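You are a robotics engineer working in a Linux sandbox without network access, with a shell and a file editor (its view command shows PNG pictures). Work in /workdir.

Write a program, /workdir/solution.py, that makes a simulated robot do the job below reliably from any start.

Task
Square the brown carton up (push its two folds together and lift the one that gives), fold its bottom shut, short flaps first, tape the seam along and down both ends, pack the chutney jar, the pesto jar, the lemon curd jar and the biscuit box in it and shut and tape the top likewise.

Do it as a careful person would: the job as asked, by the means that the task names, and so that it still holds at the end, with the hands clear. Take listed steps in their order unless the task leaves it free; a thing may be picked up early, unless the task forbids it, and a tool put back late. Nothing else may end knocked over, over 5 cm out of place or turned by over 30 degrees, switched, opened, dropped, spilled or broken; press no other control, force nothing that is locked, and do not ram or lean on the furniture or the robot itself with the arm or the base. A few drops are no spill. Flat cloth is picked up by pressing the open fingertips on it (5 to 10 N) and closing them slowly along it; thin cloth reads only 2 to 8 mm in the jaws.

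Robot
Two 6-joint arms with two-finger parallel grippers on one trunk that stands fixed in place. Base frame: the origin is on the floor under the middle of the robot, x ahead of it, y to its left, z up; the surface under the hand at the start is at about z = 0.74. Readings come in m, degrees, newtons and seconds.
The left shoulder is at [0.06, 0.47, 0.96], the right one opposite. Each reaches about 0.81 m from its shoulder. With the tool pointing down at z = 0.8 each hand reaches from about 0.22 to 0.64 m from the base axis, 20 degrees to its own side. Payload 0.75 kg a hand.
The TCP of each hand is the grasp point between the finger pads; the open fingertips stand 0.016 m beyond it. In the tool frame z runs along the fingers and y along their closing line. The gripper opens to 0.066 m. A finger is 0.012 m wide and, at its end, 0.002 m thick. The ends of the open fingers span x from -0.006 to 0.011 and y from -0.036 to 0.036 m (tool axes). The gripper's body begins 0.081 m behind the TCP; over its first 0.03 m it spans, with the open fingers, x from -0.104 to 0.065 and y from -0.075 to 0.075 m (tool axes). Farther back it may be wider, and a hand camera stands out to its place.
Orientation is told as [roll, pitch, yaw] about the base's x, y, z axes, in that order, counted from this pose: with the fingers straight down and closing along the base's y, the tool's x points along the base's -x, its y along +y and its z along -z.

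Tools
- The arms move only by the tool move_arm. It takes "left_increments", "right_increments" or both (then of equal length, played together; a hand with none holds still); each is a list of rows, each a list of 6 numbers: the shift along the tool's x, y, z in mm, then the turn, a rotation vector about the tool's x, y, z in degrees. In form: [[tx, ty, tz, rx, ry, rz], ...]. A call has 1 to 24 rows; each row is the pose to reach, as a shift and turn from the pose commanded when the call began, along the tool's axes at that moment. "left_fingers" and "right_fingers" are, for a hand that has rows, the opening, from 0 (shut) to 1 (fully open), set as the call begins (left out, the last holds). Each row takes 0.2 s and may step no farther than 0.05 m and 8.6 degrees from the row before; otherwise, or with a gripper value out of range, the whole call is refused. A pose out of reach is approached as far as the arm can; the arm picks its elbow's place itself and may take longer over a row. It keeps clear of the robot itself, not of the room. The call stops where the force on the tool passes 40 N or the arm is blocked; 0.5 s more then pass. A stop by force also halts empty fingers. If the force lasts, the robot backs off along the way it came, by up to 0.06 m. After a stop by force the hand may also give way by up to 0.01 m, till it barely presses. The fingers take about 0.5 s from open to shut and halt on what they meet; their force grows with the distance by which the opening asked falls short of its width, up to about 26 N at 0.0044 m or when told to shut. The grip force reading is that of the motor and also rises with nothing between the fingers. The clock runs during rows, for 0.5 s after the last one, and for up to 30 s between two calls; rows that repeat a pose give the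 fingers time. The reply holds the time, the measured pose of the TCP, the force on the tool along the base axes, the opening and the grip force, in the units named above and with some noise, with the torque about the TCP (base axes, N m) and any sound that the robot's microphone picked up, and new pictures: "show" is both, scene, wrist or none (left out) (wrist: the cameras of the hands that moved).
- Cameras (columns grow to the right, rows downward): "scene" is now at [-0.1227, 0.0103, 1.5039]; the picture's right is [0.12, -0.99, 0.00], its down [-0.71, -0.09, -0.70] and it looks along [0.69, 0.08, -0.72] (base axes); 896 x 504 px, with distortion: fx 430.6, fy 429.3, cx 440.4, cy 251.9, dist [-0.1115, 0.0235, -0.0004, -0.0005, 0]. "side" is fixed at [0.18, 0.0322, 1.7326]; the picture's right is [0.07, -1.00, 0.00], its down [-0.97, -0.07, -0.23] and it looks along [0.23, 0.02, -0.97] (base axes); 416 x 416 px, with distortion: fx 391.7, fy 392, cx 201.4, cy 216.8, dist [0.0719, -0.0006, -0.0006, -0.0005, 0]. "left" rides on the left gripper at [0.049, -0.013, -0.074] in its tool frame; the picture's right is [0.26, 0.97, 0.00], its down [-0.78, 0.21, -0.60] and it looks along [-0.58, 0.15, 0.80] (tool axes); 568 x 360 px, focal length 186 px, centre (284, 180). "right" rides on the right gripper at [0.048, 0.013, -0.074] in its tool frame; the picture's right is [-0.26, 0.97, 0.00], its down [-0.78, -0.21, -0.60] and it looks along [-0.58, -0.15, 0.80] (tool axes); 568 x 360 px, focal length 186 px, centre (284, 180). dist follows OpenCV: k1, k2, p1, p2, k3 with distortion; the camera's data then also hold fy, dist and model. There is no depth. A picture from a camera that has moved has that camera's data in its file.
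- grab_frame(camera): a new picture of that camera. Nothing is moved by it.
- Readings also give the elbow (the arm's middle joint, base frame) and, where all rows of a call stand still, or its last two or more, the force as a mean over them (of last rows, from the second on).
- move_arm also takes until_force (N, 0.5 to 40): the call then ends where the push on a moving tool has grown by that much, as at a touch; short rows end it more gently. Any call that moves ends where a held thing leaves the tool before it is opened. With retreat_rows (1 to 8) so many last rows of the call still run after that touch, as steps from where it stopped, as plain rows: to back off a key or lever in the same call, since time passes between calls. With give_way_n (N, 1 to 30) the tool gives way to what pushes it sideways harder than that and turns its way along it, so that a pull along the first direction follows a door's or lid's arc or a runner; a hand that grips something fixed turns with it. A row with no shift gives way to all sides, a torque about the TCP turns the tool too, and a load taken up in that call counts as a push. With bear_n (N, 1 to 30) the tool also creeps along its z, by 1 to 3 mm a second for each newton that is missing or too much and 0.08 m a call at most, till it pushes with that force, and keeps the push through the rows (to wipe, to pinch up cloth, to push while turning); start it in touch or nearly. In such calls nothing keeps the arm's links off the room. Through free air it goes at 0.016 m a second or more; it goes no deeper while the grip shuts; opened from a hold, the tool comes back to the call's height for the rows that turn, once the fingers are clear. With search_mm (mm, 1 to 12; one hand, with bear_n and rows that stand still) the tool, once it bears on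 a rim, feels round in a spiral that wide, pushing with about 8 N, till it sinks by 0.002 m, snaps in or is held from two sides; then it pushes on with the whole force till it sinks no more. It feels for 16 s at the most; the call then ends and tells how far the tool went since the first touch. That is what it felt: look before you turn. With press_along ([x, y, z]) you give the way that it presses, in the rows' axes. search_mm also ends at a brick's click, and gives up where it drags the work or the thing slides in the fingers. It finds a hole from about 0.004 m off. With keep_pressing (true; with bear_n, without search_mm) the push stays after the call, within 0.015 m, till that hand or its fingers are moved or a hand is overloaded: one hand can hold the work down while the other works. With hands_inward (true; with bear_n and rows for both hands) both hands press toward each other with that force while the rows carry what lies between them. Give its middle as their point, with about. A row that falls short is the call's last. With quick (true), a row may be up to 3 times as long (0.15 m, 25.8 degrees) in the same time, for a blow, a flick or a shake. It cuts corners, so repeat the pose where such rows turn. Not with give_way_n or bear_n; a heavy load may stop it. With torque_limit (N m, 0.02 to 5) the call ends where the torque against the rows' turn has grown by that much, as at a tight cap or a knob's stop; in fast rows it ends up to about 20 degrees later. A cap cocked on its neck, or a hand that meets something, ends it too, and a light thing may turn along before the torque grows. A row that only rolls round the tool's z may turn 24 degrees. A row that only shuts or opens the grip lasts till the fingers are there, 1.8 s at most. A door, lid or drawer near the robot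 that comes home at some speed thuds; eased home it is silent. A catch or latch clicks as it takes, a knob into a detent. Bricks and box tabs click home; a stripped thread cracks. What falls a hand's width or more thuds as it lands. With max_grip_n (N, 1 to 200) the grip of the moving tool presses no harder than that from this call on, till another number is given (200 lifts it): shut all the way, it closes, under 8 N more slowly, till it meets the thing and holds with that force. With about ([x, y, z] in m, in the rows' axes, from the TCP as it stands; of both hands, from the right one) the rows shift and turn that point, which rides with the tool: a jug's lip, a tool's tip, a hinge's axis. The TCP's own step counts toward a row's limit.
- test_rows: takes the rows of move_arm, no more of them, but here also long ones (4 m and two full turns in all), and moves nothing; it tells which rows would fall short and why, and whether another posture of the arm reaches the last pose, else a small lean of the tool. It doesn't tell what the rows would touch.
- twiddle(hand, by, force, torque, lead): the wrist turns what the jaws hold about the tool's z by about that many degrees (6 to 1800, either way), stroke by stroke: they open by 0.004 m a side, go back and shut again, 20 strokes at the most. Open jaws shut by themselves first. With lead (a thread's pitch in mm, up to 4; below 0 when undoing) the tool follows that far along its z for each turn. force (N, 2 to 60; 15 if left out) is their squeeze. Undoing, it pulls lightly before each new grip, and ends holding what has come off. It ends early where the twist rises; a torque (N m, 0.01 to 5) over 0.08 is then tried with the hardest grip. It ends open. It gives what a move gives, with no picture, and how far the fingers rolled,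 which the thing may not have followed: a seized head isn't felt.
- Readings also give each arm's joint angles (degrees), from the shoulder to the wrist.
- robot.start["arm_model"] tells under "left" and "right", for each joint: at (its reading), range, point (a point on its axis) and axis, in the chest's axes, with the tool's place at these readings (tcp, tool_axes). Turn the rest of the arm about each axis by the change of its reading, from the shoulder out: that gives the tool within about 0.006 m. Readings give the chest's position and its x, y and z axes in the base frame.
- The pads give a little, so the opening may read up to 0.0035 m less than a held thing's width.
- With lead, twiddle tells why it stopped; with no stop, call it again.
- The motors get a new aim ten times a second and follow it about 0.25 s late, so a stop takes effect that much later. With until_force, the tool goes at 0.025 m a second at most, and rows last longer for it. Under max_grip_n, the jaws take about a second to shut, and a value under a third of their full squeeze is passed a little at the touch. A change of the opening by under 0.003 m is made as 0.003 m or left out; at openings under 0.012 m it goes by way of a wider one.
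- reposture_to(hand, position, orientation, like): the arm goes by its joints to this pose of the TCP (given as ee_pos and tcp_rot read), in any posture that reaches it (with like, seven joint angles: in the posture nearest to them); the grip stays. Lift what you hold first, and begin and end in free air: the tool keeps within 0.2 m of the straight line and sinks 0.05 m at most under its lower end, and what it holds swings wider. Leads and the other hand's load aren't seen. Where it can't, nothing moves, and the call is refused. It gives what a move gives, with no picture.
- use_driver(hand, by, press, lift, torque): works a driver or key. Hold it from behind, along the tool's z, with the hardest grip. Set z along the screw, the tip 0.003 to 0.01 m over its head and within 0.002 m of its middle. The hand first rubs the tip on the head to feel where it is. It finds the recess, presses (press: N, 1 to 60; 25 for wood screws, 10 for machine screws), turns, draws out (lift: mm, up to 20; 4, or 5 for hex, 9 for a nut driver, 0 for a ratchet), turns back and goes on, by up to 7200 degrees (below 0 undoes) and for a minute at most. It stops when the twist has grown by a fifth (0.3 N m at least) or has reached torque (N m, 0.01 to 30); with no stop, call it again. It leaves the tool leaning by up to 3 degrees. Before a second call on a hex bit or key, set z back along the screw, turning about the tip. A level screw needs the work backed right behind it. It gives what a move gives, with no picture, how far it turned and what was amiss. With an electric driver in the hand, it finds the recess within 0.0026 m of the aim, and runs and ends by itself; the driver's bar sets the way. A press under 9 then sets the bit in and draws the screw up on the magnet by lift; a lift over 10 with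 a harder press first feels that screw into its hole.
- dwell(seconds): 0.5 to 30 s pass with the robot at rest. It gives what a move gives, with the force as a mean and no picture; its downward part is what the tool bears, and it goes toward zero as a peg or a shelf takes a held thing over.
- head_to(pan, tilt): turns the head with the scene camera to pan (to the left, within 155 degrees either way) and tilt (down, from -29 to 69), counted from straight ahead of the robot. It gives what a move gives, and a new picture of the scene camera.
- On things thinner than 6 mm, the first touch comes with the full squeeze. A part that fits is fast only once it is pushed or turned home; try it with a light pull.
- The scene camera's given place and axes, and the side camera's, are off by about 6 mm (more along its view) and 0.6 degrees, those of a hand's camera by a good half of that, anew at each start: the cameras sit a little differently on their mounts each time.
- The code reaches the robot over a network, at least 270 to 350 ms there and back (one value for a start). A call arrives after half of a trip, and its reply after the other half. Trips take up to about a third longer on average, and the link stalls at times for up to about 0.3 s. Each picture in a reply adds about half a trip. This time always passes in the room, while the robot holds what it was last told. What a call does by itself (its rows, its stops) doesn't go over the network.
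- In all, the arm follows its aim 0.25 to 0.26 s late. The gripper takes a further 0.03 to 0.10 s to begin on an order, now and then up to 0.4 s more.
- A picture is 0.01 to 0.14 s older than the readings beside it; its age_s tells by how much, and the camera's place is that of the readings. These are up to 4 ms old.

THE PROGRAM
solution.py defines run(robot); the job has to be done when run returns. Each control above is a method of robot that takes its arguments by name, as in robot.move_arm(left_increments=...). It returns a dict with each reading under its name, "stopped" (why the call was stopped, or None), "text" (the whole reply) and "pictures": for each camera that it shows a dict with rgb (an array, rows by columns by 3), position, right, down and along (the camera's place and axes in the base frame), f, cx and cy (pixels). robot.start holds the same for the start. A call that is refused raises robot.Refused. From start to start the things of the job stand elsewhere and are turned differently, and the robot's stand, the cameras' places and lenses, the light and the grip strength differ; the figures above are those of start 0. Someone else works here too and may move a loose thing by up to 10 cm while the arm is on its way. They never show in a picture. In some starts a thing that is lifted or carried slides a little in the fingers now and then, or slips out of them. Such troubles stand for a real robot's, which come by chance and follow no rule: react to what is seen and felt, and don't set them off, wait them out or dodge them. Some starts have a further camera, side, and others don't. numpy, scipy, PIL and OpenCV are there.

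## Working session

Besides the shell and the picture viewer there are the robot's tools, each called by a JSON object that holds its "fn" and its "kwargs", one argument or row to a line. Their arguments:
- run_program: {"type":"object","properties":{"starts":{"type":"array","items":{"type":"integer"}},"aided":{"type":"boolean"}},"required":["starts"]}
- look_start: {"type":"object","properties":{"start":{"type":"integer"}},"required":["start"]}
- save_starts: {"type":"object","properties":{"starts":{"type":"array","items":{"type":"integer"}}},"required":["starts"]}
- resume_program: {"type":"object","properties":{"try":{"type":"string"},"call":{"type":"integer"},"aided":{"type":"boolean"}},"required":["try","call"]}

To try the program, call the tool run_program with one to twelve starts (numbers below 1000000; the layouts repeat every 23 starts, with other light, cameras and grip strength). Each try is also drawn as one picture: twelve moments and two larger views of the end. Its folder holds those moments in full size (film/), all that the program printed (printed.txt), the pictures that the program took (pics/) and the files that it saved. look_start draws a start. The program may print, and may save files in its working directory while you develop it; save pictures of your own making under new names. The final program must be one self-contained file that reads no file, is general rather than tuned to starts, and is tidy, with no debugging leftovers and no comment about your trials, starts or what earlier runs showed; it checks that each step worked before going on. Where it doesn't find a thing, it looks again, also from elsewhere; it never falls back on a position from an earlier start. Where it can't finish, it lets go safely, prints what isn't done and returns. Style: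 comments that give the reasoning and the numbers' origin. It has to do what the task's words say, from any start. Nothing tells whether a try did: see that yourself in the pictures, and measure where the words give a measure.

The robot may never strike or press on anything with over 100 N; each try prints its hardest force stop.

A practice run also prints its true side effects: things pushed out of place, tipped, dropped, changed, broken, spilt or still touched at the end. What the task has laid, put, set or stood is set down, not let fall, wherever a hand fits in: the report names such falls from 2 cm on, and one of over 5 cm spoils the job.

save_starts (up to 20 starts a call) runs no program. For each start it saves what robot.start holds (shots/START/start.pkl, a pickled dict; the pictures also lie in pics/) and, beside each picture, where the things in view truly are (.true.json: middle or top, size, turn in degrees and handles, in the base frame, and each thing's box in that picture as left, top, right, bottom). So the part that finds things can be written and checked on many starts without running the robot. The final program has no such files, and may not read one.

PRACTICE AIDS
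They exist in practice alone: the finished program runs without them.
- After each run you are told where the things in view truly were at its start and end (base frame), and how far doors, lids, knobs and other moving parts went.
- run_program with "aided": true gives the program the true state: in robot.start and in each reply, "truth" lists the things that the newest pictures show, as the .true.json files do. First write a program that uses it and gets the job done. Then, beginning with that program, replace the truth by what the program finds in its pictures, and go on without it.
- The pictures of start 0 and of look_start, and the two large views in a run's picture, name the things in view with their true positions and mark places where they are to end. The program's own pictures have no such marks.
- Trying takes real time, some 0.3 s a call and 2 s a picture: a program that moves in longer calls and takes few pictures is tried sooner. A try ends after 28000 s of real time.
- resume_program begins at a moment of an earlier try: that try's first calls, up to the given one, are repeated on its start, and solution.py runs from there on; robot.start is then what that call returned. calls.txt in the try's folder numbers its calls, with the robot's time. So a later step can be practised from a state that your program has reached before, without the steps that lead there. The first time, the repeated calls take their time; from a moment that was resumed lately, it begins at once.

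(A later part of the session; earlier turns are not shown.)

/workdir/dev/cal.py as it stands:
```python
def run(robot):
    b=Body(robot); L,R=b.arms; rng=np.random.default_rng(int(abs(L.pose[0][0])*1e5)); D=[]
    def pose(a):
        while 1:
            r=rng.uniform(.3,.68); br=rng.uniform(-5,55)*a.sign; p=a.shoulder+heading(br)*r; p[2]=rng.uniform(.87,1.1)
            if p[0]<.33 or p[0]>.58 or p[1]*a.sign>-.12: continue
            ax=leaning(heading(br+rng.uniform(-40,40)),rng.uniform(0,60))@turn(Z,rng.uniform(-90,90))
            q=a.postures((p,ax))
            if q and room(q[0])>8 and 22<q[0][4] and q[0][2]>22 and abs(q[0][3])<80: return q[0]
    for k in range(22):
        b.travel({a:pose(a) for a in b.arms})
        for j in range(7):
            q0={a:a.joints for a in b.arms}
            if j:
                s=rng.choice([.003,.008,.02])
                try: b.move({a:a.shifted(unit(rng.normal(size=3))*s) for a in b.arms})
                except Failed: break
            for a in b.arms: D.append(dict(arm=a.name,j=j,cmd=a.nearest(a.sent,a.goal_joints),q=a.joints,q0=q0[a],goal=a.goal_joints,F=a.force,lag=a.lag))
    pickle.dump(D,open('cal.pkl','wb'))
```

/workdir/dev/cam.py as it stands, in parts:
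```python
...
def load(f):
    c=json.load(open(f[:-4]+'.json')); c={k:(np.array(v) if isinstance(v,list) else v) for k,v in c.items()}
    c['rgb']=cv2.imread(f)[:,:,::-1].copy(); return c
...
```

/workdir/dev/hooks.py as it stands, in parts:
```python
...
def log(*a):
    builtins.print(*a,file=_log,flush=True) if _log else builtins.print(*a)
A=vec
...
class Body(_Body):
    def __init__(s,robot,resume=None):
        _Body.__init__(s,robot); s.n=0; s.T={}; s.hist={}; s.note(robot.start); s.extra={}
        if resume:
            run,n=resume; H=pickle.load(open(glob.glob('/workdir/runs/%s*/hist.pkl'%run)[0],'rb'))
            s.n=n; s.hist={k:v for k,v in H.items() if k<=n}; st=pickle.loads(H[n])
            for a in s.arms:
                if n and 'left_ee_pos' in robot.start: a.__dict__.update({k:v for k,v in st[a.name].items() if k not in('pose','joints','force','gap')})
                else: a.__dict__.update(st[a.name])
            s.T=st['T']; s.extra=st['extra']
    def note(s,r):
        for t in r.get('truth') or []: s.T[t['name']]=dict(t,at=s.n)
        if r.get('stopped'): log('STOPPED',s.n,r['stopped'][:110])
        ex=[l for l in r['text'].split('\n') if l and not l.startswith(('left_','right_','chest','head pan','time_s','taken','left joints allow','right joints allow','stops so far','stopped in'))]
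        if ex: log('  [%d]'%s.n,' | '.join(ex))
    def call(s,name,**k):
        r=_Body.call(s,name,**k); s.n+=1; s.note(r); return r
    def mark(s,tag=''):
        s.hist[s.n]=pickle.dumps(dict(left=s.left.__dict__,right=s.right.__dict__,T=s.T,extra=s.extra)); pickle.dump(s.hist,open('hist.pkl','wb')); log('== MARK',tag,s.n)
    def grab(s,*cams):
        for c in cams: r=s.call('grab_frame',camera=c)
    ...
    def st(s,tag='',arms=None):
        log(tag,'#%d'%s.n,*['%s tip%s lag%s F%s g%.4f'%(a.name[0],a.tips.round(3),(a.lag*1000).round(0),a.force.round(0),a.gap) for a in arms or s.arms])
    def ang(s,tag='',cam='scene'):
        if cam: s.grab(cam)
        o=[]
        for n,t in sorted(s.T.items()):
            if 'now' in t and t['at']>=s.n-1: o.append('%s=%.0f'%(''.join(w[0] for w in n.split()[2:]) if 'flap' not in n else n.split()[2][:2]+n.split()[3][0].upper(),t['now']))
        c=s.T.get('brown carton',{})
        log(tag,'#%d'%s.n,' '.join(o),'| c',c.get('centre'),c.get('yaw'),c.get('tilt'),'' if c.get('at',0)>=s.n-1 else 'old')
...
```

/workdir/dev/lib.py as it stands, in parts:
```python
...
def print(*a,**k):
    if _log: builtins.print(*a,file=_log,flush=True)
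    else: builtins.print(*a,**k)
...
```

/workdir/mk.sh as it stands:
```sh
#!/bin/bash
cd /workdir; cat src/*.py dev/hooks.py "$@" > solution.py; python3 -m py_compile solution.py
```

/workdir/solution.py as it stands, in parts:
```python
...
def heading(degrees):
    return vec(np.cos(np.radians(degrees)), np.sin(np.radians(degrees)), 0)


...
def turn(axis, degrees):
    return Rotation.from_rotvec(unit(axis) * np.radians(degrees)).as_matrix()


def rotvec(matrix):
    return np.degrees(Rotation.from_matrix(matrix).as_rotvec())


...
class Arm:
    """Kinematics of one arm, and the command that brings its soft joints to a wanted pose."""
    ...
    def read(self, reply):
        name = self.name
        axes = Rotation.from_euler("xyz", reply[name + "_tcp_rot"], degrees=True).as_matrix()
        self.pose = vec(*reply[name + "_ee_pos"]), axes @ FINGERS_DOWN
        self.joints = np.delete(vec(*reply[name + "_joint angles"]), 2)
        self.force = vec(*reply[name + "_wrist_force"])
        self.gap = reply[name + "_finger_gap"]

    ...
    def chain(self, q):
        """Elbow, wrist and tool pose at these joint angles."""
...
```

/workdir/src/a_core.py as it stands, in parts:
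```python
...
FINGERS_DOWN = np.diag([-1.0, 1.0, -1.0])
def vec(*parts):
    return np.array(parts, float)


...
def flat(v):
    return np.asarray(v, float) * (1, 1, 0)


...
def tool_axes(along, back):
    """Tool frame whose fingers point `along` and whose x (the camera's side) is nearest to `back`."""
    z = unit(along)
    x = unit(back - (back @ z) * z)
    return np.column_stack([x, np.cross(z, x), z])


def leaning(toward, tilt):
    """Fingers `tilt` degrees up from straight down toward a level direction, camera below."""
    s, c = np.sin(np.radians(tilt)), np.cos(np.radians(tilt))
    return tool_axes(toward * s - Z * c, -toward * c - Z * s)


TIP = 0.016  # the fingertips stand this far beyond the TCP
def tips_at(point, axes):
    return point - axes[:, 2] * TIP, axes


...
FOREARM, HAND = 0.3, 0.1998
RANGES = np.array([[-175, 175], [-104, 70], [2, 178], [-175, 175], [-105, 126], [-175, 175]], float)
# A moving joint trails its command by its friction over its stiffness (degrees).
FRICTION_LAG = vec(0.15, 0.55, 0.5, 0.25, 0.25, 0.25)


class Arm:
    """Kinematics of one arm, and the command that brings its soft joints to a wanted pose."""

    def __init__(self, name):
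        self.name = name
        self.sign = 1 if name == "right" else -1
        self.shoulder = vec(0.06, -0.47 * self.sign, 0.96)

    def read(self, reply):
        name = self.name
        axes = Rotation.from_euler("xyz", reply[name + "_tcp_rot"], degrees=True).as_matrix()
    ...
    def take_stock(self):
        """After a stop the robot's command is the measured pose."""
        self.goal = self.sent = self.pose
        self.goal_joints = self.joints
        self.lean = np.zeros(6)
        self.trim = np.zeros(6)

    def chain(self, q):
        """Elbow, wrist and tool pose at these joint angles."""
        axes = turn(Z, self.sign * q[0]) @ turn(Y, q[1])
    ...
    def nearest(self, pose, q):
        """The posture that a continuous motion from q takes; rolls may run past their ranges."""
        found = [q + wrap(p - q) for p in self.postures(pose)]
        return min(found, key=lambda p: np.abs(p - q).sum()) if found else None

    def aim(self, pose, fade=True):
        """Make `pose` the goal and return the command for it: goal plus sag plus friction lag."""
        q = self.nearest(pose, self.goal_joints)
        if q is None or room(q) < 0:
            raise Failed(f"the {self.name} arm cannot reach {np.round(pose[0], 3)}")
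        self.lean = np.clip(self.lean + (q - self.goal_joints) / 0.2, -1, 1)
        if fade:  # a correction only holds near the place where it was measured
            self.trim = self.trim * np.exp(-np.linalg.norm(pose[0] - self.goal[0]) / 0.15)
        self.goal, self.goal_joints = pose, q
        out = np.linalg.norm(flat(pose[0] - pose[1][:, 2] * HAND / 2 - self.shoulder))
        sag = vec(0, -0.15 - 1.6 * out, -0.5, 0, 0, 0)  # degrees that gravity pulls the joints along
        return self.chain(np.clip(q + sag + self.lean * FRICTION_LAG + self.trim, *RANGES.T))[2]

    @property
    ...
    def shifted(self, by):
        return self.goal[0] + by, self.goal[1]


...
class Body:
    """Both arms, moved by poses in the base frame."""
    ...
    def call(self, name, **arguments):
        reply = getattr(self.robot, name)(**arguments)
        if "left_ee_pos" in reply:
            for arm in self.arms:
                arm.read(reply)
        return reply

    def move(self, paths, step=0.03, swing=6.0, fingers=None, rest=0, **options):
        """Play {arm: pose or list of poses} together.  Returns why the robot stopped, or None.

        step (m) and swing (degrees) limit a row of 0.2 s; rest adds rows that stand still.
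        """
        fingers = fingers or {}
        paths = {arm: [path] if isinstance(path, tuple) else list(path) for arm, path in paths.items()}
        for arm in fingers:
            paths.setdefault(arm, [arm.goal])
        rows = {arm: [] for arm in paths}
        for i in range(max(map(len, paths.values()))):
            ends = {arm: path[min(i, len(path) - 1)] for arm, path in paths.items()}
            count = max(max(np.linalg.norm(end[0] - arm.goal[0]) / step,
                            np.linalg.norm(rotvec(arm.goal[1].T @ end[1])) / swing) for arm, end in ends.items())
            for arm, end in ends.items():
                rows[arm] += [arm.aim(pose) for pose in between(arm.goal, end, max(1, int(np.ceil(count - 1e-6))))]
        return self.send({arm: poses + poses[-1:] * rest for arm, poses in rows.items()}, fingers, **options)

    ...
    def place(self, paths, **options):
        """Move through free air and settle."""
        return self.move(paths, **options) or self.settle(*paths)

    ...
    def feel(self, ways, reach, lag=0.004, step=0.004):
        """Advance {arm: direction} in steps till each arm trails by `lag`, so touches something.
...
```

View /workdir/v/a.png

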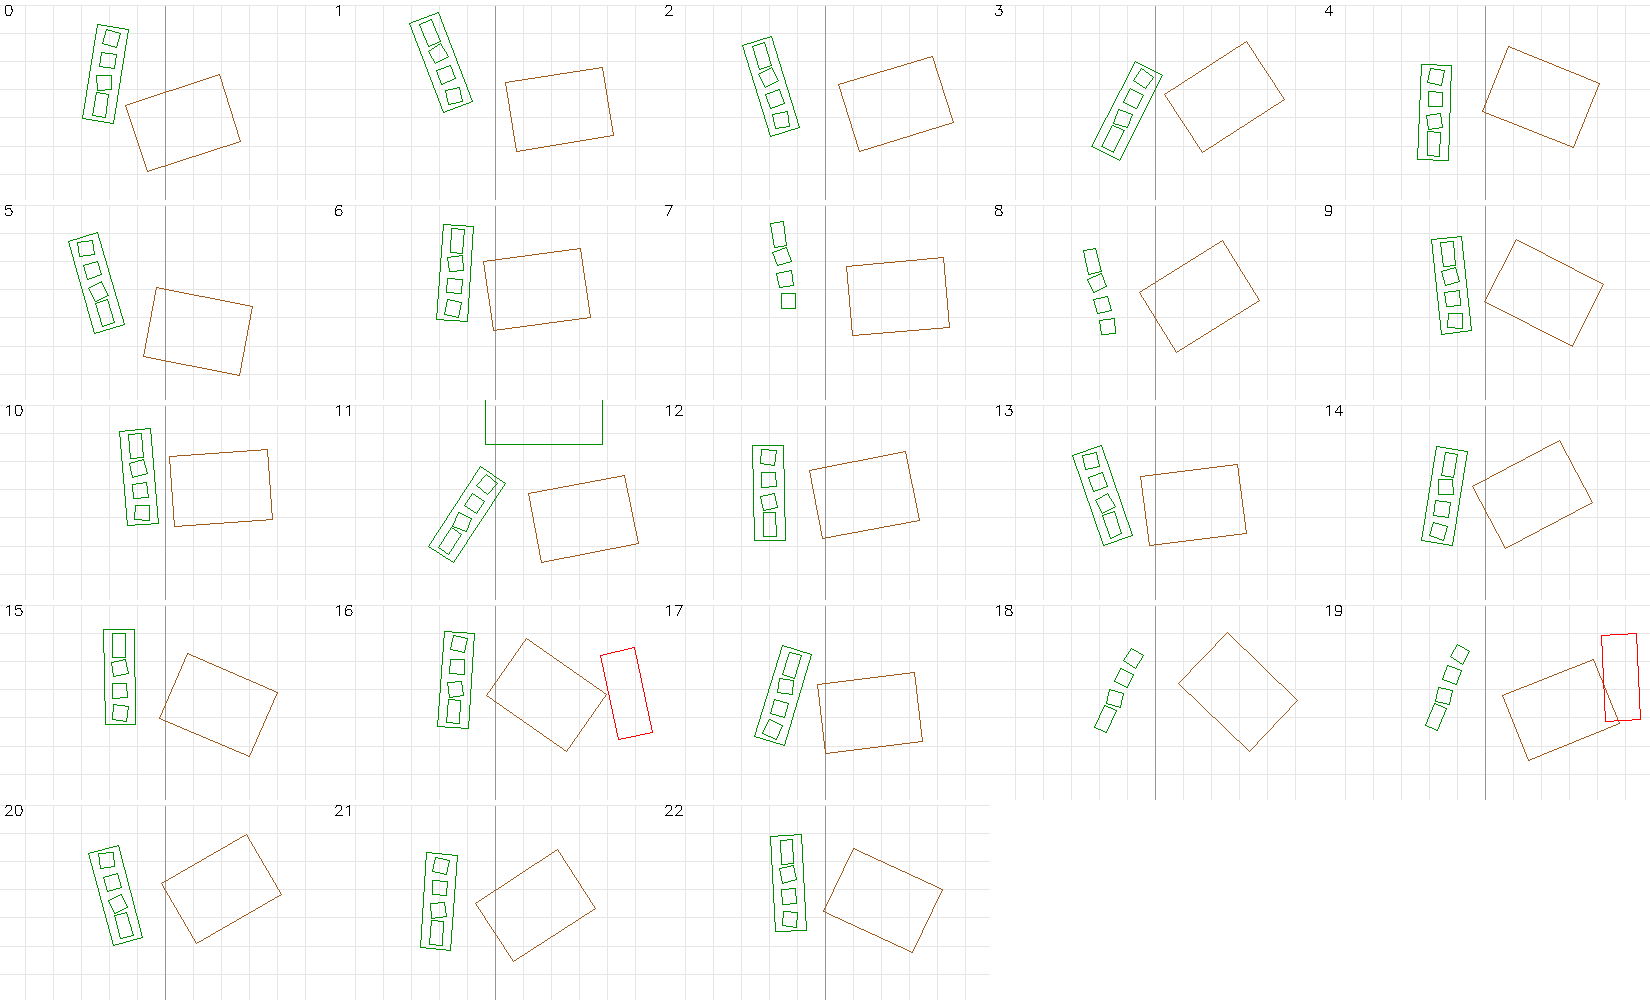

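```bash
cd /workdir; cat > dev/an4.py <<'E'
exec(open('/workdir/solution.py').read())
for s in range(3):
    D=pickle.load(open(f'/workdir/runs/020_start{s}/cal.pkl','rb'))
    for nm,mk in(('left','o'),('right','x')):
        a=Arm(nm); d=[x for x in D if x['arm']==nm]
        e=np.array([x['q']-x['cmd'] for x in d]); m=np.array([x['q']-x['q0'] for x in d]); j=np.array([x['j'] for x in d])
        for k in range(1,len(d)):
            if j[k]==0: m[k]=d[k]['q']-d[k-1]['q']
        r=[]
        for x in d:
            el,w,(p,ax)=a.chain(x['q']); h=heading(a.sign*x['q'][0]); c=w+.4*(p-w)
            fa=turn(Z,a.sign*x['q'][0])@turn(Y,x['q'][1]+x['q'][2]-90); a5=(fa@turn(X,a.sign*x['q'][3]))[:,1]
            r.append([0,(c-a.shoulder)@h,(c-el)@h,a.sign*np.cross(c-w,-Z)@fa[:,0],np.cross(c-w,-Z)@a5,a.sign*np.cross(-ax[:,0]*.01,-Z)@ax[:,2]])
        r=np.array(r); print(s,nm,'lag sd',(np.array([x['lag'] for x in d])*1000).std(0).round(1),'mean',(np.array([x['lag'] for x in d])*1000).mean(0).round(1))
        for i in range(6):
            k=abs(m[:,i])>.35; sg=np.sign(m[k,i]); Xm=np.c_[sg*0+1,r[k,i],-sg,-sg*abs(r[k,i])]
            w=np.linalg.lstsq(Xm,e[k,i],rcond=None)[0]; print('   j',i,w.round(2),'res %.2f'%(e[k,i]-Xm@w).std(),k.sum())
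E
python3 dev/an4.py
```

```text
0 left lag sd [1.4 1.2 2.1] mean [-1.7  0.3 -6. ]
   j 0 [-0.27  0.    0.11  0.  ] res 0.24 99
   j 1 [-0.73  2.93  0.07  1.64] res 0.20 96
   j 2 [-1.2   3.94  0.39  0.31] res 0.26 128
   j 3 [0.57 5.09 0.04 0.61] res 0.50 73
   j 4 [ 0.18 -1.45  0.25 -2.23] res 0.30 109
   j 5 [ -0.47  -9.57   0.18 -22.94] res 0.42 113
0 right lag sd [1.4 1.5 2.5] mean [-0.3 -0.6 -6.6]
   j 0 [-0.38  0.    0.18  0.  ] res 0.36 104
   j 1 [-0.96  2.75 -0.08  1.95] res 0.20 104
   j 2 [-1.45  5.53  0.61 -0.41] res 0.29 124
   j 3 [ 1.08 -9.82  0.2   3.3 ] res 0.55 98
   j 4 [ 0.15 -3.78  0.28 -0.42] res 0.39 112
   j 5 [ -0.65 -21.76   0.3  -34.6 ] res 0.53 123
1 left lag sd [1.6 1.2 1.8] mean [-1.   0.7 -7.6]
   j 0 [0.01 0.   0.07 0.  ] res 0.19 108
   j 1 [-0.95  2.74  0.25  0.9 ] res 0.20 103
   j 2 [ 0.39 -0.94  0.43  0.12] res 0.28 123
   j 3 [ 0.06 -1.74  0.22 -3.72] res 0.43 86
   j 4 [-0.01  1.6   0.14  0.38] res 0.28 121
   j 5 [-0.01 10.7   0.18 -2.71] res 0.40 118
1 right lag sd [1.6 1.6 2.2] mean [-0.5 -0.6 -7.7]
   j 0 [-0.11  0.    0.1   0.  ] res 0.19 103
   j 1 [-0.73  2.03  0.17  1.3 ] res 0.33 110
   j 2 [-0.76  3.24  1.04 -1.49] res 0.40 122
   j 3 [ 0.37 -6.59 -0.04  5.78] res 0.44 78
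   j 4 [ 0.13 -0.44  0.43 -6.22] res 0.33 111
   j 5 [-0.21 -0.54  0.18 -1.11] res 0.39 117
2 left lag sd [1.5 1.7 2.2] mean [-0.6  0.6 -6.4]
   j 0 [-0.27  0.    0.12  0.  ] res 0.31 112
   j 1 [-0.85  2.58  0.02  1.54] res 0.24 101
   j 2 [-1.08  4.18  0.29  0.43] res 0.32 130
   j 3 [ 0.78 -1.64  0.22 -0.44] res 0.44 81
   j 4 [ 0.11 -1.21  0.18 -0.5 ] res 0.29 119
   j 5 [ -0.47 -24.55   0.28 -46.15] res 0.44 116
2 right lag sd [1.4 1.4 2.1] mean [-0.8 -1.4 -6. ]
   j 0 [-0.11  0.    0.15  0.  ] res 0.21 107
   j 1 [-0.83  2.89  0.09  1.46] res 0.23 115
   j 2 [-0.08  0.72  0.56 -0.26] res 0.34 123
   j 3 [ 0.75 -7.35  0.03 11.24] res 0.45 91
   j 4 [0.01 2.43 0.22 3.03] res 0.30 118
   j 5 [ -0.44 -17.05   0.11  32.23] res 0.41 116
```

```bash
cd /workdir; python3 - <<'E'
s=open('src/a_core.py').read()
s=s.replace('''    def move(self, paths, step''','''    def reposture(self, arm, q):
        """Go to these joint angles by the robot's own planner, which also makes the command known."""
        arm.goal_joints, arm.lean, arm.trim = q, np.zeros(6), np.zeros(6)
        position, axes = arm.sent = arm.aim(arm.chain(q)[2])
        self.call("reposture_to", hand=arm.name, position=position.tolist(), like=np.insert(q, 2, 0).tolist(),
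                  orientation=Rotation.from_matrix(axes @ FINGERS_DOWN).as_euler("xyz", degrees=True).tolist())

    def move(self, paths, step''')
open('src/a_core.py','w').write(s)
s=open('dev/hooks.py').read()
s=s.replace("""            s.T=st['T']; s.extra=st['extra']
""","""            s.T=st['T']; s.extra=st['extra']
        else:
            for a in s.arms: s.reposture(a,a.joints)
""")
open('dev/hooks.py','w').write(s)
E
sed -i 's/020_start{s}/021_start{s+3}/; s/for s in range(3)/for s in range(2)/' dev/an4.py; ./mk.sh dev/cal.py
```

```text
(no output)
```

{"fn": "run_program", "kwargs": {
  "starts": [3,4],
  "aided": true
}}

```text
start 3: the program ran to its end; ended at 249 s after 160 calls; force stops 0; side effects: none; picture: runs/021_start3/film.png
truly, at the start (base frame, m): brown carton middle [0.434, -0.184, 0.742], turned -57.0 degrees; chutney jar middle [0.54, 0.041, 0.778], turned 55.0 degrees; brown carton inside top [0.397, -0.208, 0.818], turned -57.0 degrees; pesto jar middle [0.469, 0.077, 0.778], turned 64.0 degrees; lemon curd jar middle [0.397, 0.114, 0.778], turned 73.0 degrees; biscuit box middle [0.326, 0.15, 0.774], turned 63.0 degrees; brown carton left bottom flap middle [0.349, -0.21, 0.748], turned to 0.0 degrees (shut 90.0, open 0.0); brown carton left wall middle [0.421, -0.163, 0.748], turned to 2.0 degrees (shut 90.0, open 0.0); brown carton front bottom flap middle [0.36, -0.233, 0.742], turned to 0.0 degrees (shut 90.0, open 0.0); brown carton left top flap middle [0.492, -0.117, 0.748], turned to 0.0 degrees (shut 90.0, open 0.0); pantry tray middle [0.426, 0.099, 0.746], turned 63.0 degrees; brown carton front top flap middle [0.509, -0.135, 0.742], turned to 0.0 degrees (shut 90.0, open 0.0); brown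 carton back bottom flap middle [0.442, -0.358, 0.751], turned to 0.0 degrees (shut 90.0, open 0.0); brown carton back wall middle [0.516, -0.31, 0.751], turned to 178.0 degrees (shut 90.0, open 0.0); brown carton back top flap middle [0.591, -0.261, 0.751], turned to 0.0 degrees (shut 90.0, open 0.0)
truly, at the end (base frame, m): brown carton middle [0.434, -0.184, 0.742], turned -57.0 degrees; chutney jar middle [0.54, 0.041, 0.778], turned 55.0 degrees; brown carton inside top [0.397, -0.208, 0.818], turned -57.0 degrees; pesto jar middle [0.469, 0.077, 0.778], turned 64.0 degrees; lemon curd jar middle [0.397, 0.114, 0.778], turned 73.0 degrees; biscuit box middle [0.326, 0.15, 0.774], turned 63.0 degrees; brown carton back wall middle [0.516, -0.31, 0.751], turned to 178.0 degrees (shut 90.0, open 0.0); brown carton back top flap middle [0.591, -0.261, 0.751], turned to 0.0 degrees (shut 90.0, open 0.0); brown carton back bottom flap middle [0.442, -0.358, 0.751], turned to 0.0 degrees (shut 90.0, open 0.0); yellow napkin middle [0.471, 0.449, 0.742], its own corners [[0.65, 0.273, 0.74], [0.65, 0.627, 0.74], [0.29, 0.623, 0.74], [0.29, 0.274, 0.74]], 100% lying open; leaflet middle [0.809, -0.252, 0.873], turned -86.0 degrees; red tape gun middle [0.571, -0.597, 0.769], turned 4.0 degrees; brown carton front top flap middle [0.509, -0.135, 0.742], turned to 0.0 degrees (shut 90.0, open 0.0); brown carton left wall middle [0.421, -0.163, 0.748], turned to 2.0 degrees (shut 90.0, open 0.0); brown carton front bottom flap middle [0.36, -0.233, 0.742], turned to 0.0 degrees (shut 90.0, open 0.0); brown carton left top flap middle [0.492, -0.117, 0.748], turned to 0.0 degrees (shut 90.0, open 0.0)
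truly, parts that move: brown carton left bottom flap turns from 90 (shut) to 0 (open) degrees: 0 at the start, 0 to 0 on the way, 0 at the end; brown carton left wall turns from 90 (shut) to 0 (open) degrees: 2 at the start, 2 to 2 on the way, 2 at the end; brown carton front bottom flap turns from 90 (shut) to 0 (open) degrees: 0 at the start, 0 to 0 on the way, 0 at the end; brown carton left top flap turns from 90 (shut) to 0 (open) degrees: 0 at the start, 0 to 0 on the way, 0 at the end; brown carton front top flap turns from 90 (shut) to 0 (open) degrees: 0 at the start, 0 to 0 on the way, 0 at the end; brown carton back bottom flap turns from 90 (shut) to 0 (open) degrees: 0 at the start, 0 to 0 on the way, 0 at the end; brown carton back wall turns from 90 (shut) to 0 (open) degrees: 178 at the start, 178 to 178 on the way, 178 at the end; brown carton back top flap turns from 90 (shut) to 0 (open) degrees: 0 at the start, 0 to 0 on the way, 0 at the end

start 4: the program ran to its end; ended at 241 s after 160 calls; force stops 0; side effects: none; picture: runs/021_start4/film.png
truly, at the start (base frame, m): chutney jar middle [0.547, 0.175, 0.778], turned 80.0 degrees; brown carton inside top [0.461, -0.113, 0.818], turned -112.0 degrees; pesto jar middle [0.467, 0.177, 0.778], turned 89.0 degrees; lemon curd jar middle [0.387, 0.18, 0.778], turned 98.0 degrees; biscuit box middle [0.307, 0.183, 0.774], turned 88.0 degrees; brown carton back bottom flap middle [0.363, -0.235, 0.751], turned to 0.0 degrees (shut 90.0, open 0.0); brown carton front bottom flap middle [0.42, -0.096, 0.742], turned to 0.0 degrees (shut 90.0, open 0.0); brown carton left bottom flap middle [0.433, -0.074, 0.748], turned to 0.0 degrees (shut 90.0, open 0.0); brown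 carton right bottom flap middle [0.358, -0.26, 0.744], turned to -0.0 degrees (shut 90.0, open 0.0); brown carton back wall middle [0.446, -0.268, 0.751], turned to 178.0 degrees (shut 90.0, open 0.0); brown carton left wall middle [0.512, -0.106, 0.748], turned to 2.0 degrees (shut 90.0, open 0.0); pantry tray middle [0.419, 0.179, 0.746], turned 88.0 degrees; brown carton back top flap middle [0.528, -0.302, 0.751], turned to 0.0 degrees (shut 90.0, open 0.0); brown carton left top flap middle [0.59, -0.138, 0.748], turned to 0.0 degrees (shut 90.0, open 0.0); brown carton front top flap middle [0.584, -0.163, 0.742], turned to 0.0 degrees (shut 90.0, open 0.0)
truly, at the end (base frame, m): chutney jar middle [0.547, 0.175, 0.778], turned 80.0 degrees; brown carton inside top [0.461, -0.113, 0.818], turned -112.0 degrees; pesto jar middle [0.467, 0.177, 0.778], turned 89.0 degrees; lemon curd jar middle [0.387, 0.18, 0.778], turned 98.0 degrees; biscuit box middle [0.307, 0.183, 0.774], turned 88.0 degrees; brown carton back wall middle [0.446, -0.268, 0.751], turned to 178.0 degrees (shut 90.0, open 0.0); brown carton back top flap middle [0.528, -0.302, 0.751], turned to 0.0 degrees (shut 90.0, open 0.0); yellow napkin middle [0.471, 0.499, 0.742], its own corners [[0.65, 0.323, 0.74], [0.651, 0.676, 0.74], [0.29, 0.673, 0.74], [0.29, 0.324, 0.74]], 100% lying open; brown carton back bottom flap middle [0.363, -0.235, 0.751], turned to 0.0 degrees (shut 90.0, open 0.0); brown carton right bottom flap middle [0.358, -0.26, 0.744], turned to -0.0 degrees (shut 90.0, open 0.0); brown carton left wall middle [0.512, -0.106, 0.748], turned to 2.0 degrees (shut 90.0, open 0.0); brown carton front top flap middle [0.584, -0.163, 0.742], turned to 0.0 degrees (shut 90.0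, open 0.0); brown carton left top flap middle [0.59, -0.138, 0.748], turned to 0.0 degrees (shut 90.0, open 0.0); brown carton front bottom flap middle [0.42, -0.096, 0.742], turned to 0.0 degrees (shut 90.0, open 0.0); brown carton left bottom flap middle [0.433, -0.074, 0.748], turned to 0.0 degrees (shut 90.0, open 0.0); red tape gun middle [0.466, -0.51, 0.769], turned 0.0 degrees
truly, parts that move: brown carton back bottom flap turns from 90 (shut) to 0 (open) degrees: 0 at the start, 0 to 0 on the way, 0 at the end; brown carton front bottom flap turns from 90 (shut) to 0 (open) degrees: 0 at the start, 0 to 0 on the way, 0 at the end; brown carton left bottom flap turns from 90 (shut) to 0 (open) degrees: 0 at the start, 0 to 0 on the way, 0 at the end; brown carton right bottom flap turns from 90 (shut) to 0 (open) degrees: -0 at the start, -0 to -0 on the way, -0 at the end; brown carton back wall turns from 90 (shut) to 0 (open) degrees: 178 at the start, 178 to 178 on the way, 178 at the end; brown carton left wall turns from 90 (shut) to 0 (open) degrees: 2 at the start, 2 to 2 on the way, 2 at the end; brown carton back top flap turns from 90 (shut) to 0 (open) degrees: 0 at the start, 0 to 0 on the way, 0 at the end; brown carton left top flap turns from 90 (shut) to 0 (open) degrees: 0 at the start, 0 to 0 on the way, 0 at the end
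```

```bash
cd /workdir; python3 dev/an4.py
```

```text
0 left lag sd [0.9 0.9 1.7] mean [ 0.2  0.6 -0.1]
   j 0 [0.12 0.   0.14 0.  ] res 0.15 105
   j 1 [-0.2   2.68 -0.11  1.92] res 0.18 105
   j 2 [ 0.24  0.51  0.49 -0.05] res 0.27 133
   j 3 [-0.09  4.48  0.19 -2.  ] res 0.24 75
   j 4 [ 0.07  2.67  0.23 -0.15] res 0.24 125
   j 5 [ 0.06 12.76  0.14 25.99] res 0.26 115
0 right lag sd [0.9 0.9 1.5] mean [0.3 0.4 0.2]
   j 0 [-0.05  0.    0.1   0.  ] res 0.13 111
   j 1 [-0.43  3.24 -0.16  2.15] res 0.15 98
   j 2 [-0.26  2.51  0.48  0.09] res 0.22 121
   j 3 [0.04 4.69 0.16 0.97] res 0.23 84
   j 4 [-0.01  2.67  0.16  1.84] res 0.22 120
   j 5 [-0.14 21.93  0.26  1.42] res 0.27 118
1 left lag sd [1.  1.1 1.6] mean [0.  0.2 0.3]
   j 0 [0.08 0.   0.18 0.  ] res 0.17 93
   j 1 [-0.11  2.43 -0.02  1.8 ] res 0.20 102
   j 2 [0.27 0.81 0.56 0.07] res 0.29 120
   j 3 [-0.06  6.61  0.18  1.41] res 0.26 69
   j 4 [-0.01 -2.1   0.26  0.11] res 0.25 115
   j 5 [-0.   -7.16  0.26 -4.56] res 0.33 111
1 right lag sd [1.1 1.3 1.6] mean [0.4 0.  0. ]
   j 0 [0.05 0.   0.17 0.  ] res 0.22 98
   j 1 [-0.27  2.71  0.05  1.6 ] res 0.20 106
   j 2 [ 0.22  0.92  0.6  -0.27] res 0.30 122
   j 3 [ 0.03 11.55  0.18 -0.24] res 0.33 79
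   j 4 [-0.1   8.19  0.26 -2.02] res 0.24 113
   j 5 [ -0.02 -29.45   0.17   0.06] res 0.40 114
```

```bash
cd /workdir; python3 - <<'E'
s=open('src/a_core.py').read()
s=s.replace('''        out = np.linalg.norm(flat(pose[0] - pose[1][:, 2] * HAND / 2 - self.shoulder))
        sag = vec(0, -0.15 - 1.6 * out, -0.5, 0, 0, 0)  # degrees that gravity pulls the joints along
        return self.chain(np.clip(q + sag + self.lean * FRICTION_LAG + self.trim, *RANGES.T))[2]
''','''        # Fitted to the joint readings in free air: gravity pulls shoulder and elbow down, and a moving
        # joint trails by its friction, which in the shoulder grows with the hand's lever (degrees).
        lever = np.linalg.norm(flat(pose[0] - pose[1][:, 2] * HAND * 0.6 - self.shoulder))
        sag = vec(0, 2.75 * lever - 0.25, 0.5, 0, 0, 0)
        friction = vec(0.15, 1.8 * lever - 0.05, 0.53, 0.2, 0.22, 0.22)
        return self.chain(np.clip(q - sag + self.lean * friction + self.trim, *RANGES.T))[2]
''')
s=s.replace('''# A moving joint trails its command by its friction over its stiffness (degrees).
FRICTION_LAG = vec(0.15, 0.55, 0.5, 0.25, 0.25, 0.25)
''','')
open('src/a_core.py','w').write(s)
E
./mk.sh dev/e6.py
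```

```text
(no output)
```

{"fn": "run_program", "kwargs": {
  "starts": [0],
  "aided": true
}}

```text
start 0: the program ran to its end; ended at 84 s after 48 calls; force stops 3, the hardest at 41 N; side effects: carton right is still touched; picture: runs/022_start0/film.png
truly, at the start (base frame, m): brown carton middle [0.358, 0.006, 0.742], turned -72.0 degrees; chutney jar middle [0.684, 0.192, 0.778], turned 73.0 degrees; brown carton inside top [0.316, -0.008, 0.818], turned -72.0 degrees; pesto jar middle [0.605, 0.204, 0.778], turned 82.0 degrees; lemon curd jar middle [0.526, 0.217, 0.778], turned 91.0 degrees; biscuit box middle [0.447, 0.229, 0.774], turned 81.0 degrees; brown carton back bottom flap middle [0.319, -0.164, 0.751], turned to 0.0 degrees (shut 90.0, open 0.0); brown carton back wall middle [0.404, -0.137, 0.751], turned to 178.0 degrees (shut 90.0, open 0.0); brown carton front bottom flap middle [0.274, -0.021, 0.742], turned to 0.0 degrees (shut 90.0, open 0.0); brown carton left bottom flap middle [0.27, 0.004, 0.748], turned to 0.0 degrees (shut 90.0, open 0.0); brown carton left wall middle [0.351, 0.03, 0.748], turned to 2.0 degrees (shut 90.0, open 0.0); brown carton back top flap middle [0.488, -0.11, 0.751], turned to 0.0 degrees (shut 90.0, open 0.0); brown carton front top flap middle [0.443, 0.033, 0.742], turned to 0.0 degrees (shut 90.0, open 0.0); brown carton left top flap middle [0.432, 0.055, 0.748], turned to 0.0 degrees (shut 90.0, open 0.0); pantry tray middle [0.558, 0.212, 0.746], turned 81.0 degrees
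truly, at the end (base frame, m): brown carton middle [0.387, -0.121, 0.815], turned -87.0 degrees; chutney jar middle [0.684, 0.192, 0.778], turned 73.0 degrees; brown carton inside top [0.34, -0.067, 0.867], turned -87.0 degrees; pesto jar middle [0.605, 0.204, 0.778], turned 82.0 degrees; lemon curd jar middle [0.526, 0.217, 0.778], turned 91.0 degrees; biscuit box middle [0.447, 0.229, 0.774], turned 81.0 degrees; brown carton back wall middle [0.392, -0.216, 0.931], turned to 178.0 degrees (shut 90.0, open 0.0); brown carton right bottom flap middle [0.308, -0.242, 0.945], turned to 0.0 degrees (shut 90.0, open 0.0); brown carton back top flap middle [0.481, -0.211, 0.931], turned to 0.0 degrees (shut 90.0, open 0.0); brown carton back bottom flap middle [0.303, -0.22, 0.931], turned to 0.0 degrees (shut 90.0, open 0.0); brown carton front top flap middle [0.476, -0.117, 0.815], turned to -0.0 degrees (shut 90.0, open 0.0); brown carton front bottom flap middle [0.298, -0.125, 0.815], turned to 0.9 degrees (shut 90.0, open 0.0); brown carton left wall middle [0.386, -0.1, 0.801], turned to 2.0 degrees (shut 90.0, open 0.0); brown carton left top flap middle [0.471, -0.095, 0.801], turned to 0.0 degrees (shut 90.0, open 0.0); brown carton left bottom flap middle [0.301, -0.103, 0.801], turned to -0.6 degrees (shut 90.0, open 0.0); pantry tray middle [0.558, 0.212, 0.746], turned 81.0 degrees
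truly, parts that move: brown carton back bottom flap turns from 90 (shut) to 0 (open) degrees: 0 at the start, 0 to 0 on the way, 0 at the end; brown carton back wall turns from 90 (shut) to 0 (open) degrees: 178 at the start, 178 to 178 on the way, 178 at the end; brown carton front bottom flap turns from 90 (shut) to 0 (open) degrees: 0 at the start, 0 to 0.9 on the way, 0.9 at the end; brown carton left bottom flap turns from 90 (shut) to 0 (open) degrees: 0 at the start, -0.6 to 0 on the way, -0.6 at the end; brown carton left wall turns from 90 (shut) to 0 (open) degrees: 2 at the start, 2 to 2 on the way, 2 at the end; brown carton back top flap turns from 90 (shut) to 0 (open) degrees: 0 at the start, 0 to 0 on the way, 0 at the end; brown carton front top flap turns from 90 (shut) to 0 (open) degrees: 0 at the start, 0 to 0 on the way, -0 at the end; brown carton left top flap turns from 90 (shut) to 0 (open) degrees: 0 at the start, 0 to 0 on the way, 0 at the end
```

```bash
cd /workdir; W=170 ./L; python3 dev/mont.py last scene .9 4 300,100,720,420 -13:-1
```

```text
/workdir/runs/022_start0/ 00:53
above #4 l tip[0.337 0.071 0.775] lag[-0.  1. -0.] F[-4.  5.  1.] g0.0659 r tip[ 0.422 -0.183  0.776] lag[-2. -2. -1.] F[-1.  0.  3.] g0.0659
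press #5 l tip[0.338 0.071 0.754] lag[-1.  2. -8.] F[-4.  8. 16.] g0.0659 r tip[ 0.421 -0.186  0.754] lag[-1.  1. -8.] F[-6. -6. 24.] g0.0659
dragged #6 l tip[ 0.394 -0.041  0.755] lag[-4.  1. -9.] F[-7.  9.  9.] g0.0659 r tip[ 0.395 -0.3    0.754] lag[-5. -9. -8.] F[5. 8. 9.] g0.0657
 #9 baB=0 baT=0 bw=178 frB=0 frT=0 leB=0 leT=0 lw=2 | c [0.393, -0.101, 0.742] -90.0 0 
== MARK  9
above #12 l tip[0.393 0.017 0.76 ] lag[-0.  2.  0.] F[  8. -10.  -4.] g0.0000 r tip[ 0.392 -0.341  0.772] lag[1. 0. 2.] F[-5. -0.  2.] g0.0659
[  6.5  21.9 124.1  41.7  39.3 -27.5]
down #18 l tip[0.391 0.018 0.742] lag[ 2.  1. -6.] F[-5.  8. 10.] g0.0000 r tip[ 0.394 -0.34   0.757] lag[-1.  0. -6.] F[-15.  -7.  32.] g0.0649
up #19 l tip[0.392 0.017 0.745] lag[ 1.  2. -2.] F[ 8. -9. -5.] g0.0000 r tip[ 0.392 -0.339  0.757] lag[ 1. -1.  1.] F[ 0.  1. -1.] g0.0657
in #20 l tip[0.402 0.008 0.743] lag[-9. -8. -0.] F[-8. 16.  3.] g0.0000 r tip[ 0.401 -0.308  0.758] lag[-7. 13.  0.] F[-4. -8.  4.] g0.0659
 #21 baB=0 baT=0 bw=178 frB=0 frT=0 leB=0 leT=0 lw=2 | c [0.398, -0.091, 0.742] -90.0 0 
== MARK  21
10 #22 l tip[0.403 0.008 0.743] lag[-10.  -9.   0.] F[-8. 14.  4.] g0.0000 r tip[ 0.4   -0.307  0.78 ] lag[-7. 14.  2.] F[ 0. -7. -6.] g0.0659
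 #23 baB=0 baT=0 bw=178 frB=0 frT=0 leB=0 leT=0 lw=2 | c [0.398, -0.09, 0.748] -90.0 4 
20 #24 l tip[0.403 0.009 0.743] lag[-10. -10.   0.] F[-7. 15.  6.] g0.0000 r tip[ 0.4   -0.305  0.803] lag[-7. 16.  2.] F[ 6. -7. -4.] g0.0659
 #25 baB=0 baT=0 bw=178 frB=0 frT=0 leB=0 leT=0 lw=2 | c [0.398, -0.089, 0.754] -91.0 7 
35 #26 l tip[0.403 0.008 0.743] lag[-10.  -9.   0.] F[ 9. -6. -4.] g0.0000 r tip[ 0.399 -0.289  0.839] lag[-6. 11.  0.] F[-0. -7. -4.] g0.0659
 #27 baB=0 baT=0 bw=178 frB=0 frT=0 leB=0 leT=0 lw=2 | c [0.398, -0.088, 0.767] -91.0 15 
50 #28 l tip[ 0.4   -0.015  0.744] lag[-7. -6.  1.] F[ 8. -8. -6.] g0.0000 r tip[ 0.396 -0.284  0.867] lag[-3.  6.  0.] F[-0. -1. -5.] g0.0659
 #29 baB=0 baT=0 bw=178 frB=0 frT=0 leB=0 leT=0 lw=2 | c [0.394, -0.108, 0.781] -90.0 22 
65 #30 l tip[ 0.394 -0.048  0.746] lag[-1. -3.  2.] F[-1.  0.  3.] g0.0000 r tip[ 0.393 -0.278  0.882] lag[ 0.  2. -1.] F[-0. -1. -5.] g0.0659
 #31 baB=0 baT=0 bw=178 frB=0 frT=0 leB=0 leT=0 lw=2 | c [0.389, -0.134, 0.798] -90.0 32 
STOPPED 32 stopped in row 3 (right hand): the force on the tool passed its limit at 41 N (the readings are from after the
80 #32 l tip[ 0.41  -0.065  0.75 ] lag[0. 0. 0.] F[-0. -0.  0.] g0.0000 r tip[ 0.402 -0.267  0.902] lag[0. 0. 0.] F[ 2. -1.  2.] g0.0659
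 #33 baB=0 baT=0 bw=178 frB=0 frT=0 leB=0 leT=0 lw=2 riB=0 | c [0.401, -0.136, 0.808] -92.0 42 
== MARK  33
L away #36 baB=0 baT=0 bw=178 frB=0 frT=-0 leB=0 leT=0 lw=2 riB=0 | c [0.401, -0.136, 0.808] -92.0 42 
100 #37 r tip[ 0.409 -0.216  0.913] lag[-15.  -3. -35.] F[ -7. -12.  24.] g0.0661
 #38 baB=0 baT=0 bw=178 frB=0 frT=-0 leB=0 leT=0 lw=2 riB=0 | c [0.409, -0.088, 0.813] -94.0 45 
== MARK  38
120 #39 r tip[ 0.414 -0.165  0.908] lag[-20.  -5. -47.] F[-10. -16.  32.] g0.0661
 #40 baB=0 baT=0 bw=178 frB=0 frT=-0 leB=-0 leT=0 lw=2 riB=0 | c [0.417, -0.033, 0.811] -95.0 43 
== MARK  40
STOPPED 41 stopped in row 2 (right hand): the force on the tool passed its limit at 40 N (the readings are from after the
135 #41 r tip[ 0.416 -0.157  0.907] lag[0. 0. 0.] F[6. 4. 2.] g0.0659
 #42 baB=0 baT=0 bw=178 frB=1 frT=-0 leB=-0 leT=0 lw=2 riB=0 | c [0.42, -0.026, 0.811] -95.0 43 
== MARK  42
STOPPED 43 stopped in row 9 (right hand): the force on the tool passed its limit at 40 N (the readings are from after the
148 #43 r tip[ 0.424 -0.116  0.895] lag[0. 0. 0.] F[5. 5. 1.] g0.0661
 #44 baB=0 baT=0 bw=178 frB=1 frT=-0 leB=-1 leT=0 lw=2 riB=0 | c [0.431, 0.022, 0.806] -97.0 39 
== MARK  44
released #46 baB=0 baT=0 bw=178 frB=1 frT=-0 leB=-1 leT=0 lw=2 riB=0 | c [0.387, -0.123, 0.815] -87.0 48 
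== MARK  46
later #48 baB=0 baT=0 bw=178 frB=1 frT=-0 leB=-1 leT=0 lw=2 riB=0 | c [0.387, -0.121, 0.815] -87.0 47 
/workdir/runs/022_start0 12 (1512, 864)
```

View /workdir/v/m.png

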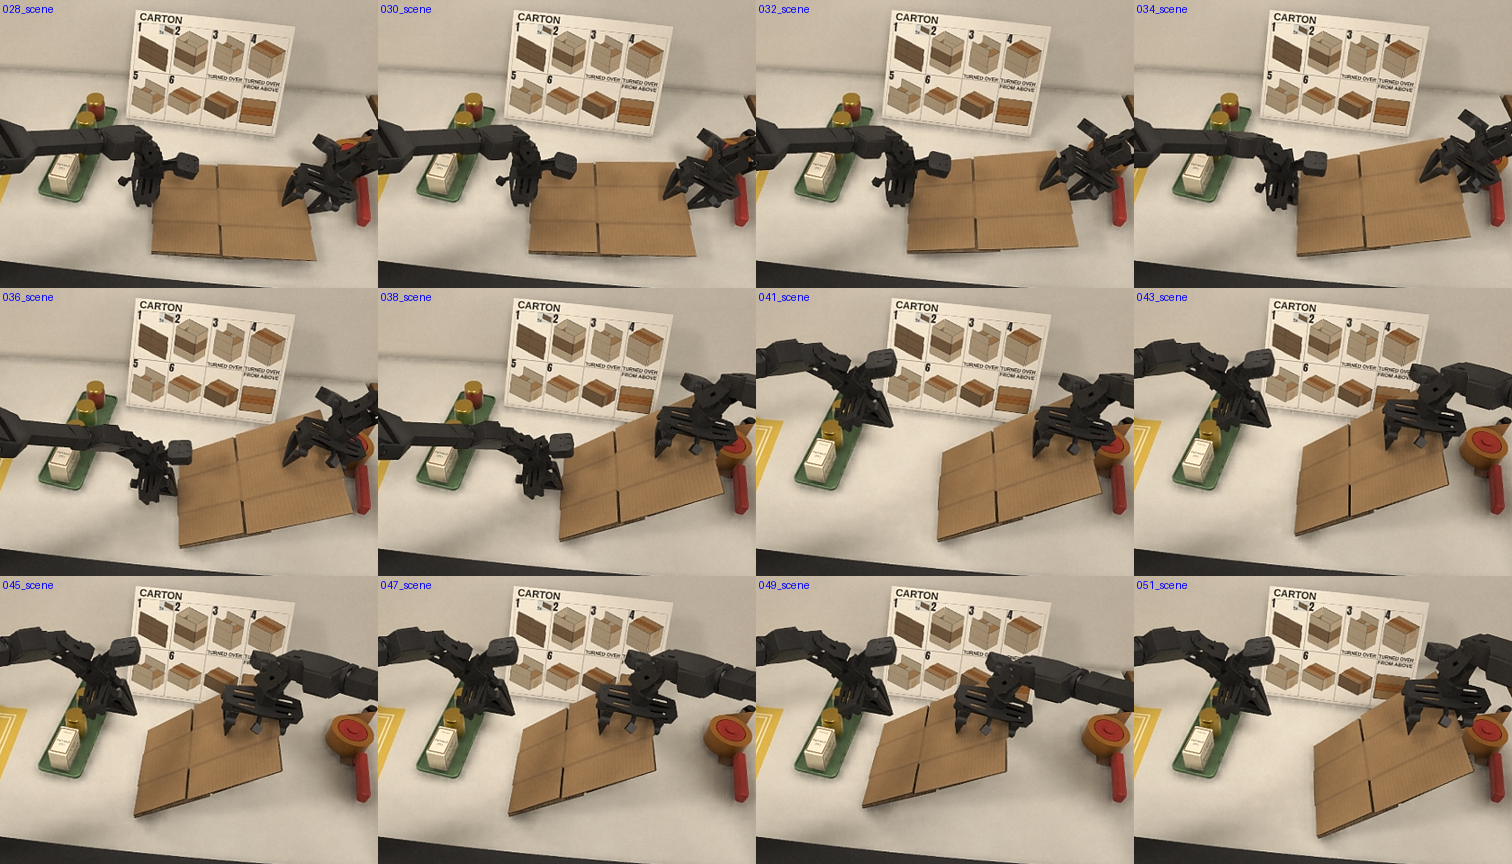

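```bash
cd /workdir; cat > dev/an5.py <<'E'
exec(open('/workdir/solution.py').read())
def jac(a,q):
    p,R=a.chain(q)[2]; J=[]
    for i in range(6):
        d=np.zeros(6); d[i]=.01; p2,R2=a.chain(q+d)[2]; J.append(np.r_[(p2-p),np.radians(rotvec(R2@R.T))]/np.radians(.01))
    return np.array(J).T
for s in (3,4):
    D=pickle.load(open(f'/workdir/runs/021_start{s}/cal.pkl','rb'))
    for nm in('left','right'):
        a=Arm(nm); d=[x for x in D if x['arm']==nm]; M=[];y=[]
        for x0,x in zip(d,d[1:]):
            if x['j']==0: continue
            Ji=np.linalg.inv(jac(a,x['q']).T)[:3]; de=np.radians((x['q']-x['cmd'])-(x0['q']-x0['cmd']))
            M.append(Ji*de); y.append(x['F']-x0['F'])
        M=np.vstack(M); y=np.concatenate(y); w=np.linalg.lstsq(M,y,rcond=None)[0]; print(s,nm,w.round(0),(y-M@w).std(),y.std())
E
python3 dev/an5.py
```

```text
3 left [ 37.  82.  89.  20. -14. -12.] 2.1450093629757907 5.6286587200991525
3 right [ 41.  89.  87.  -1. -15.  -7.] 1.4466107438210867 4.753015088701608
4 left [22. 81. 86. 12.  9. -6.] 1.7510235461855537 5.776958927591266
4 right [ 28.  79.  84.  17. -16. -12.] 2.327425603501925 4.846669871518521
```

```bash
cd /workdir; python3 - <<'E'
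s=open('src/a_core.py').read()
s=s.replace('''        self.trim = np.zeros(6)

''','''        self.trim = np.zeros(6)
        self.push = np.zeros(3)

''')
s=s.replace('''        return self.chain(np.clip(q - sag + self.lean * friction + self.trim, *RANGES.T))[2]
''','''        give = self.give(q, self.push) if self.push.any() else 0
        return self.chain(np.clip(q - sag + self.lean * friction + self.trim + give, *RANGES.T))[2]

    def give(self, q, force):
        """By how many degrees the joints must be sent past q to press with this force at the fingertips."""
        tips = [pose[0] + pose[1][:, 2] * TIP for *_, pose in map(self.chain, [q, *(q + np.eye(6) * 0.1)])]
        return np.degrees((tips[1:] - tips[0]) @ force / np.radians(0.1) / STIFFNESS)
''')
s=s.replace('''

class Arm:''','''STIFFNESS = vec(65, 95, 95, 15, 30, 15)  # N m / rad, from the force readings while pressing


class Arm:''')
open('src/a_core.py','w').write(s)
s=open('dev/hooks.py').read()
s=s.replace("""s.n+=1; s.note(r); return r""","""s.n+=1; s.note(r)
        if name=='move_arm' and not r['stopped']:
            with open('stiff.pkl','ab') as f: pickle.dump([(a.name,a.nearest(a.sent,a.goal_joints),a.joints,a.force,r[a.name+'_moment']) for a in s.arms],f)
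        return r""")
s=s.replace("""                else: a.__dict__.update(st[a.name])
""","""                else: a.__dict__.update(st[a.name])
""")
open('dev/hooks.py','w').write(s)
E
cat > dev/e6.py <<'E'
def cframe(b):
    c=b.T['brown carton']; u=heading(c['yaw']); return A(*c['centre'][:2],.74),u,np.cross(Z,u)
def run(robot):
    b=Body(robot,resume=('022',9)); L,R=b.arms
    o,u,v=cframe(b); Apt=o-u*.1; B=o+u*.1; C=o+u*.25
    def hook(tip,tilt):
        s,c=np.sin(np.radians(tilt)),np.cos(np.radians(tilt)); ax=tool_axes(-u*s-Z*c,-v); up=-u*c+Z*s
        return tips_at(tip+up*.034,ax)
    b.move({L:tips_at(Apt-u*.025+Z*.06,leaning(u,12)),R:hook(C+u*.025+Z*.06,18)},fingers={L:0,R:1})
    b.place({L:tips_at(Apt-u*.02+Z*.016,leaning(u,12)),R:hook(C+u*.02+Z*.018,18)}); b.st('above'); log(R.joints)
    b.feel({L:-Z,R:-Z},.03,lag=.003,step=.003); b.st('down')
    b.move({a:(a.goal[0]+Z*(a.pose[0][2]-a.goal[0][2]+.0015),a.goal[1]) for a in b.arms}); b.st('up')
    b.move({L:L.shifted(u*.012),R:R.shifted(-u*.022)},step=.005); b.st('in'); b.mark()
    def squeeze(f): L.push,R.push=u*f,-u*f
    squeeze(4); b.move({L:L.goal,R:R.goal},rest=2); b.st('4N')
    b.move({R:R.shifted(Z*.04)},step=.01); b.st('lift'); b.ang()
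    for f in (8,12,16,20,12,4):
        squeeze(f); b.move({L:L.goal,R:R.goal},rest=2); b.st(f); b.ang()
    b.mark()
    lt=L.goal[0]+L.goal[1][:,2]*TIP
    def at(a,r,tilt,dz=0,s=0):
        t=np.radians(a); return hook(B+u*s+r*(np.cos(t)*u+Z*np.sin(t))+Z*(.006+dz),tilt)
    squeeze(2)
    for a,r,t,s,tl in((35,.143,25,0,15),(50,.14,30,.02,25),(65,.135,25,.05,38),(80,.128,8,.08,42)):
        b.move({R:at(a,r,t,s=s),L:tips_at(lt+u*s+Z*s*.1,leaning(u,tl))},step=.012); b.st(a); b.ang()
    b.mark(); squeeze(0)
    b.move({L:L.shifted(-u*.02+Z*.04)}); b.move({L:L.shifted(-u*.1+Z*.15)}); b.ang('L away')
    for a in (100,120,135,148):
        b.move({R:at(a,.15,4,-.018,s)},step=.012); b.st(a,[R]); b.ang(); b.mark()
    b.move({R:[at(120,.15,4,-.01,s),at(90,.15,4,.01,s),at(90,.15,4,.04,s)]},step=.015); b.ang('released'); b.mark()
    b.call('dwell',seconds=20); b.ang('later')
E
./mk.sh dev/e6.py
```

```text
(no output)
```

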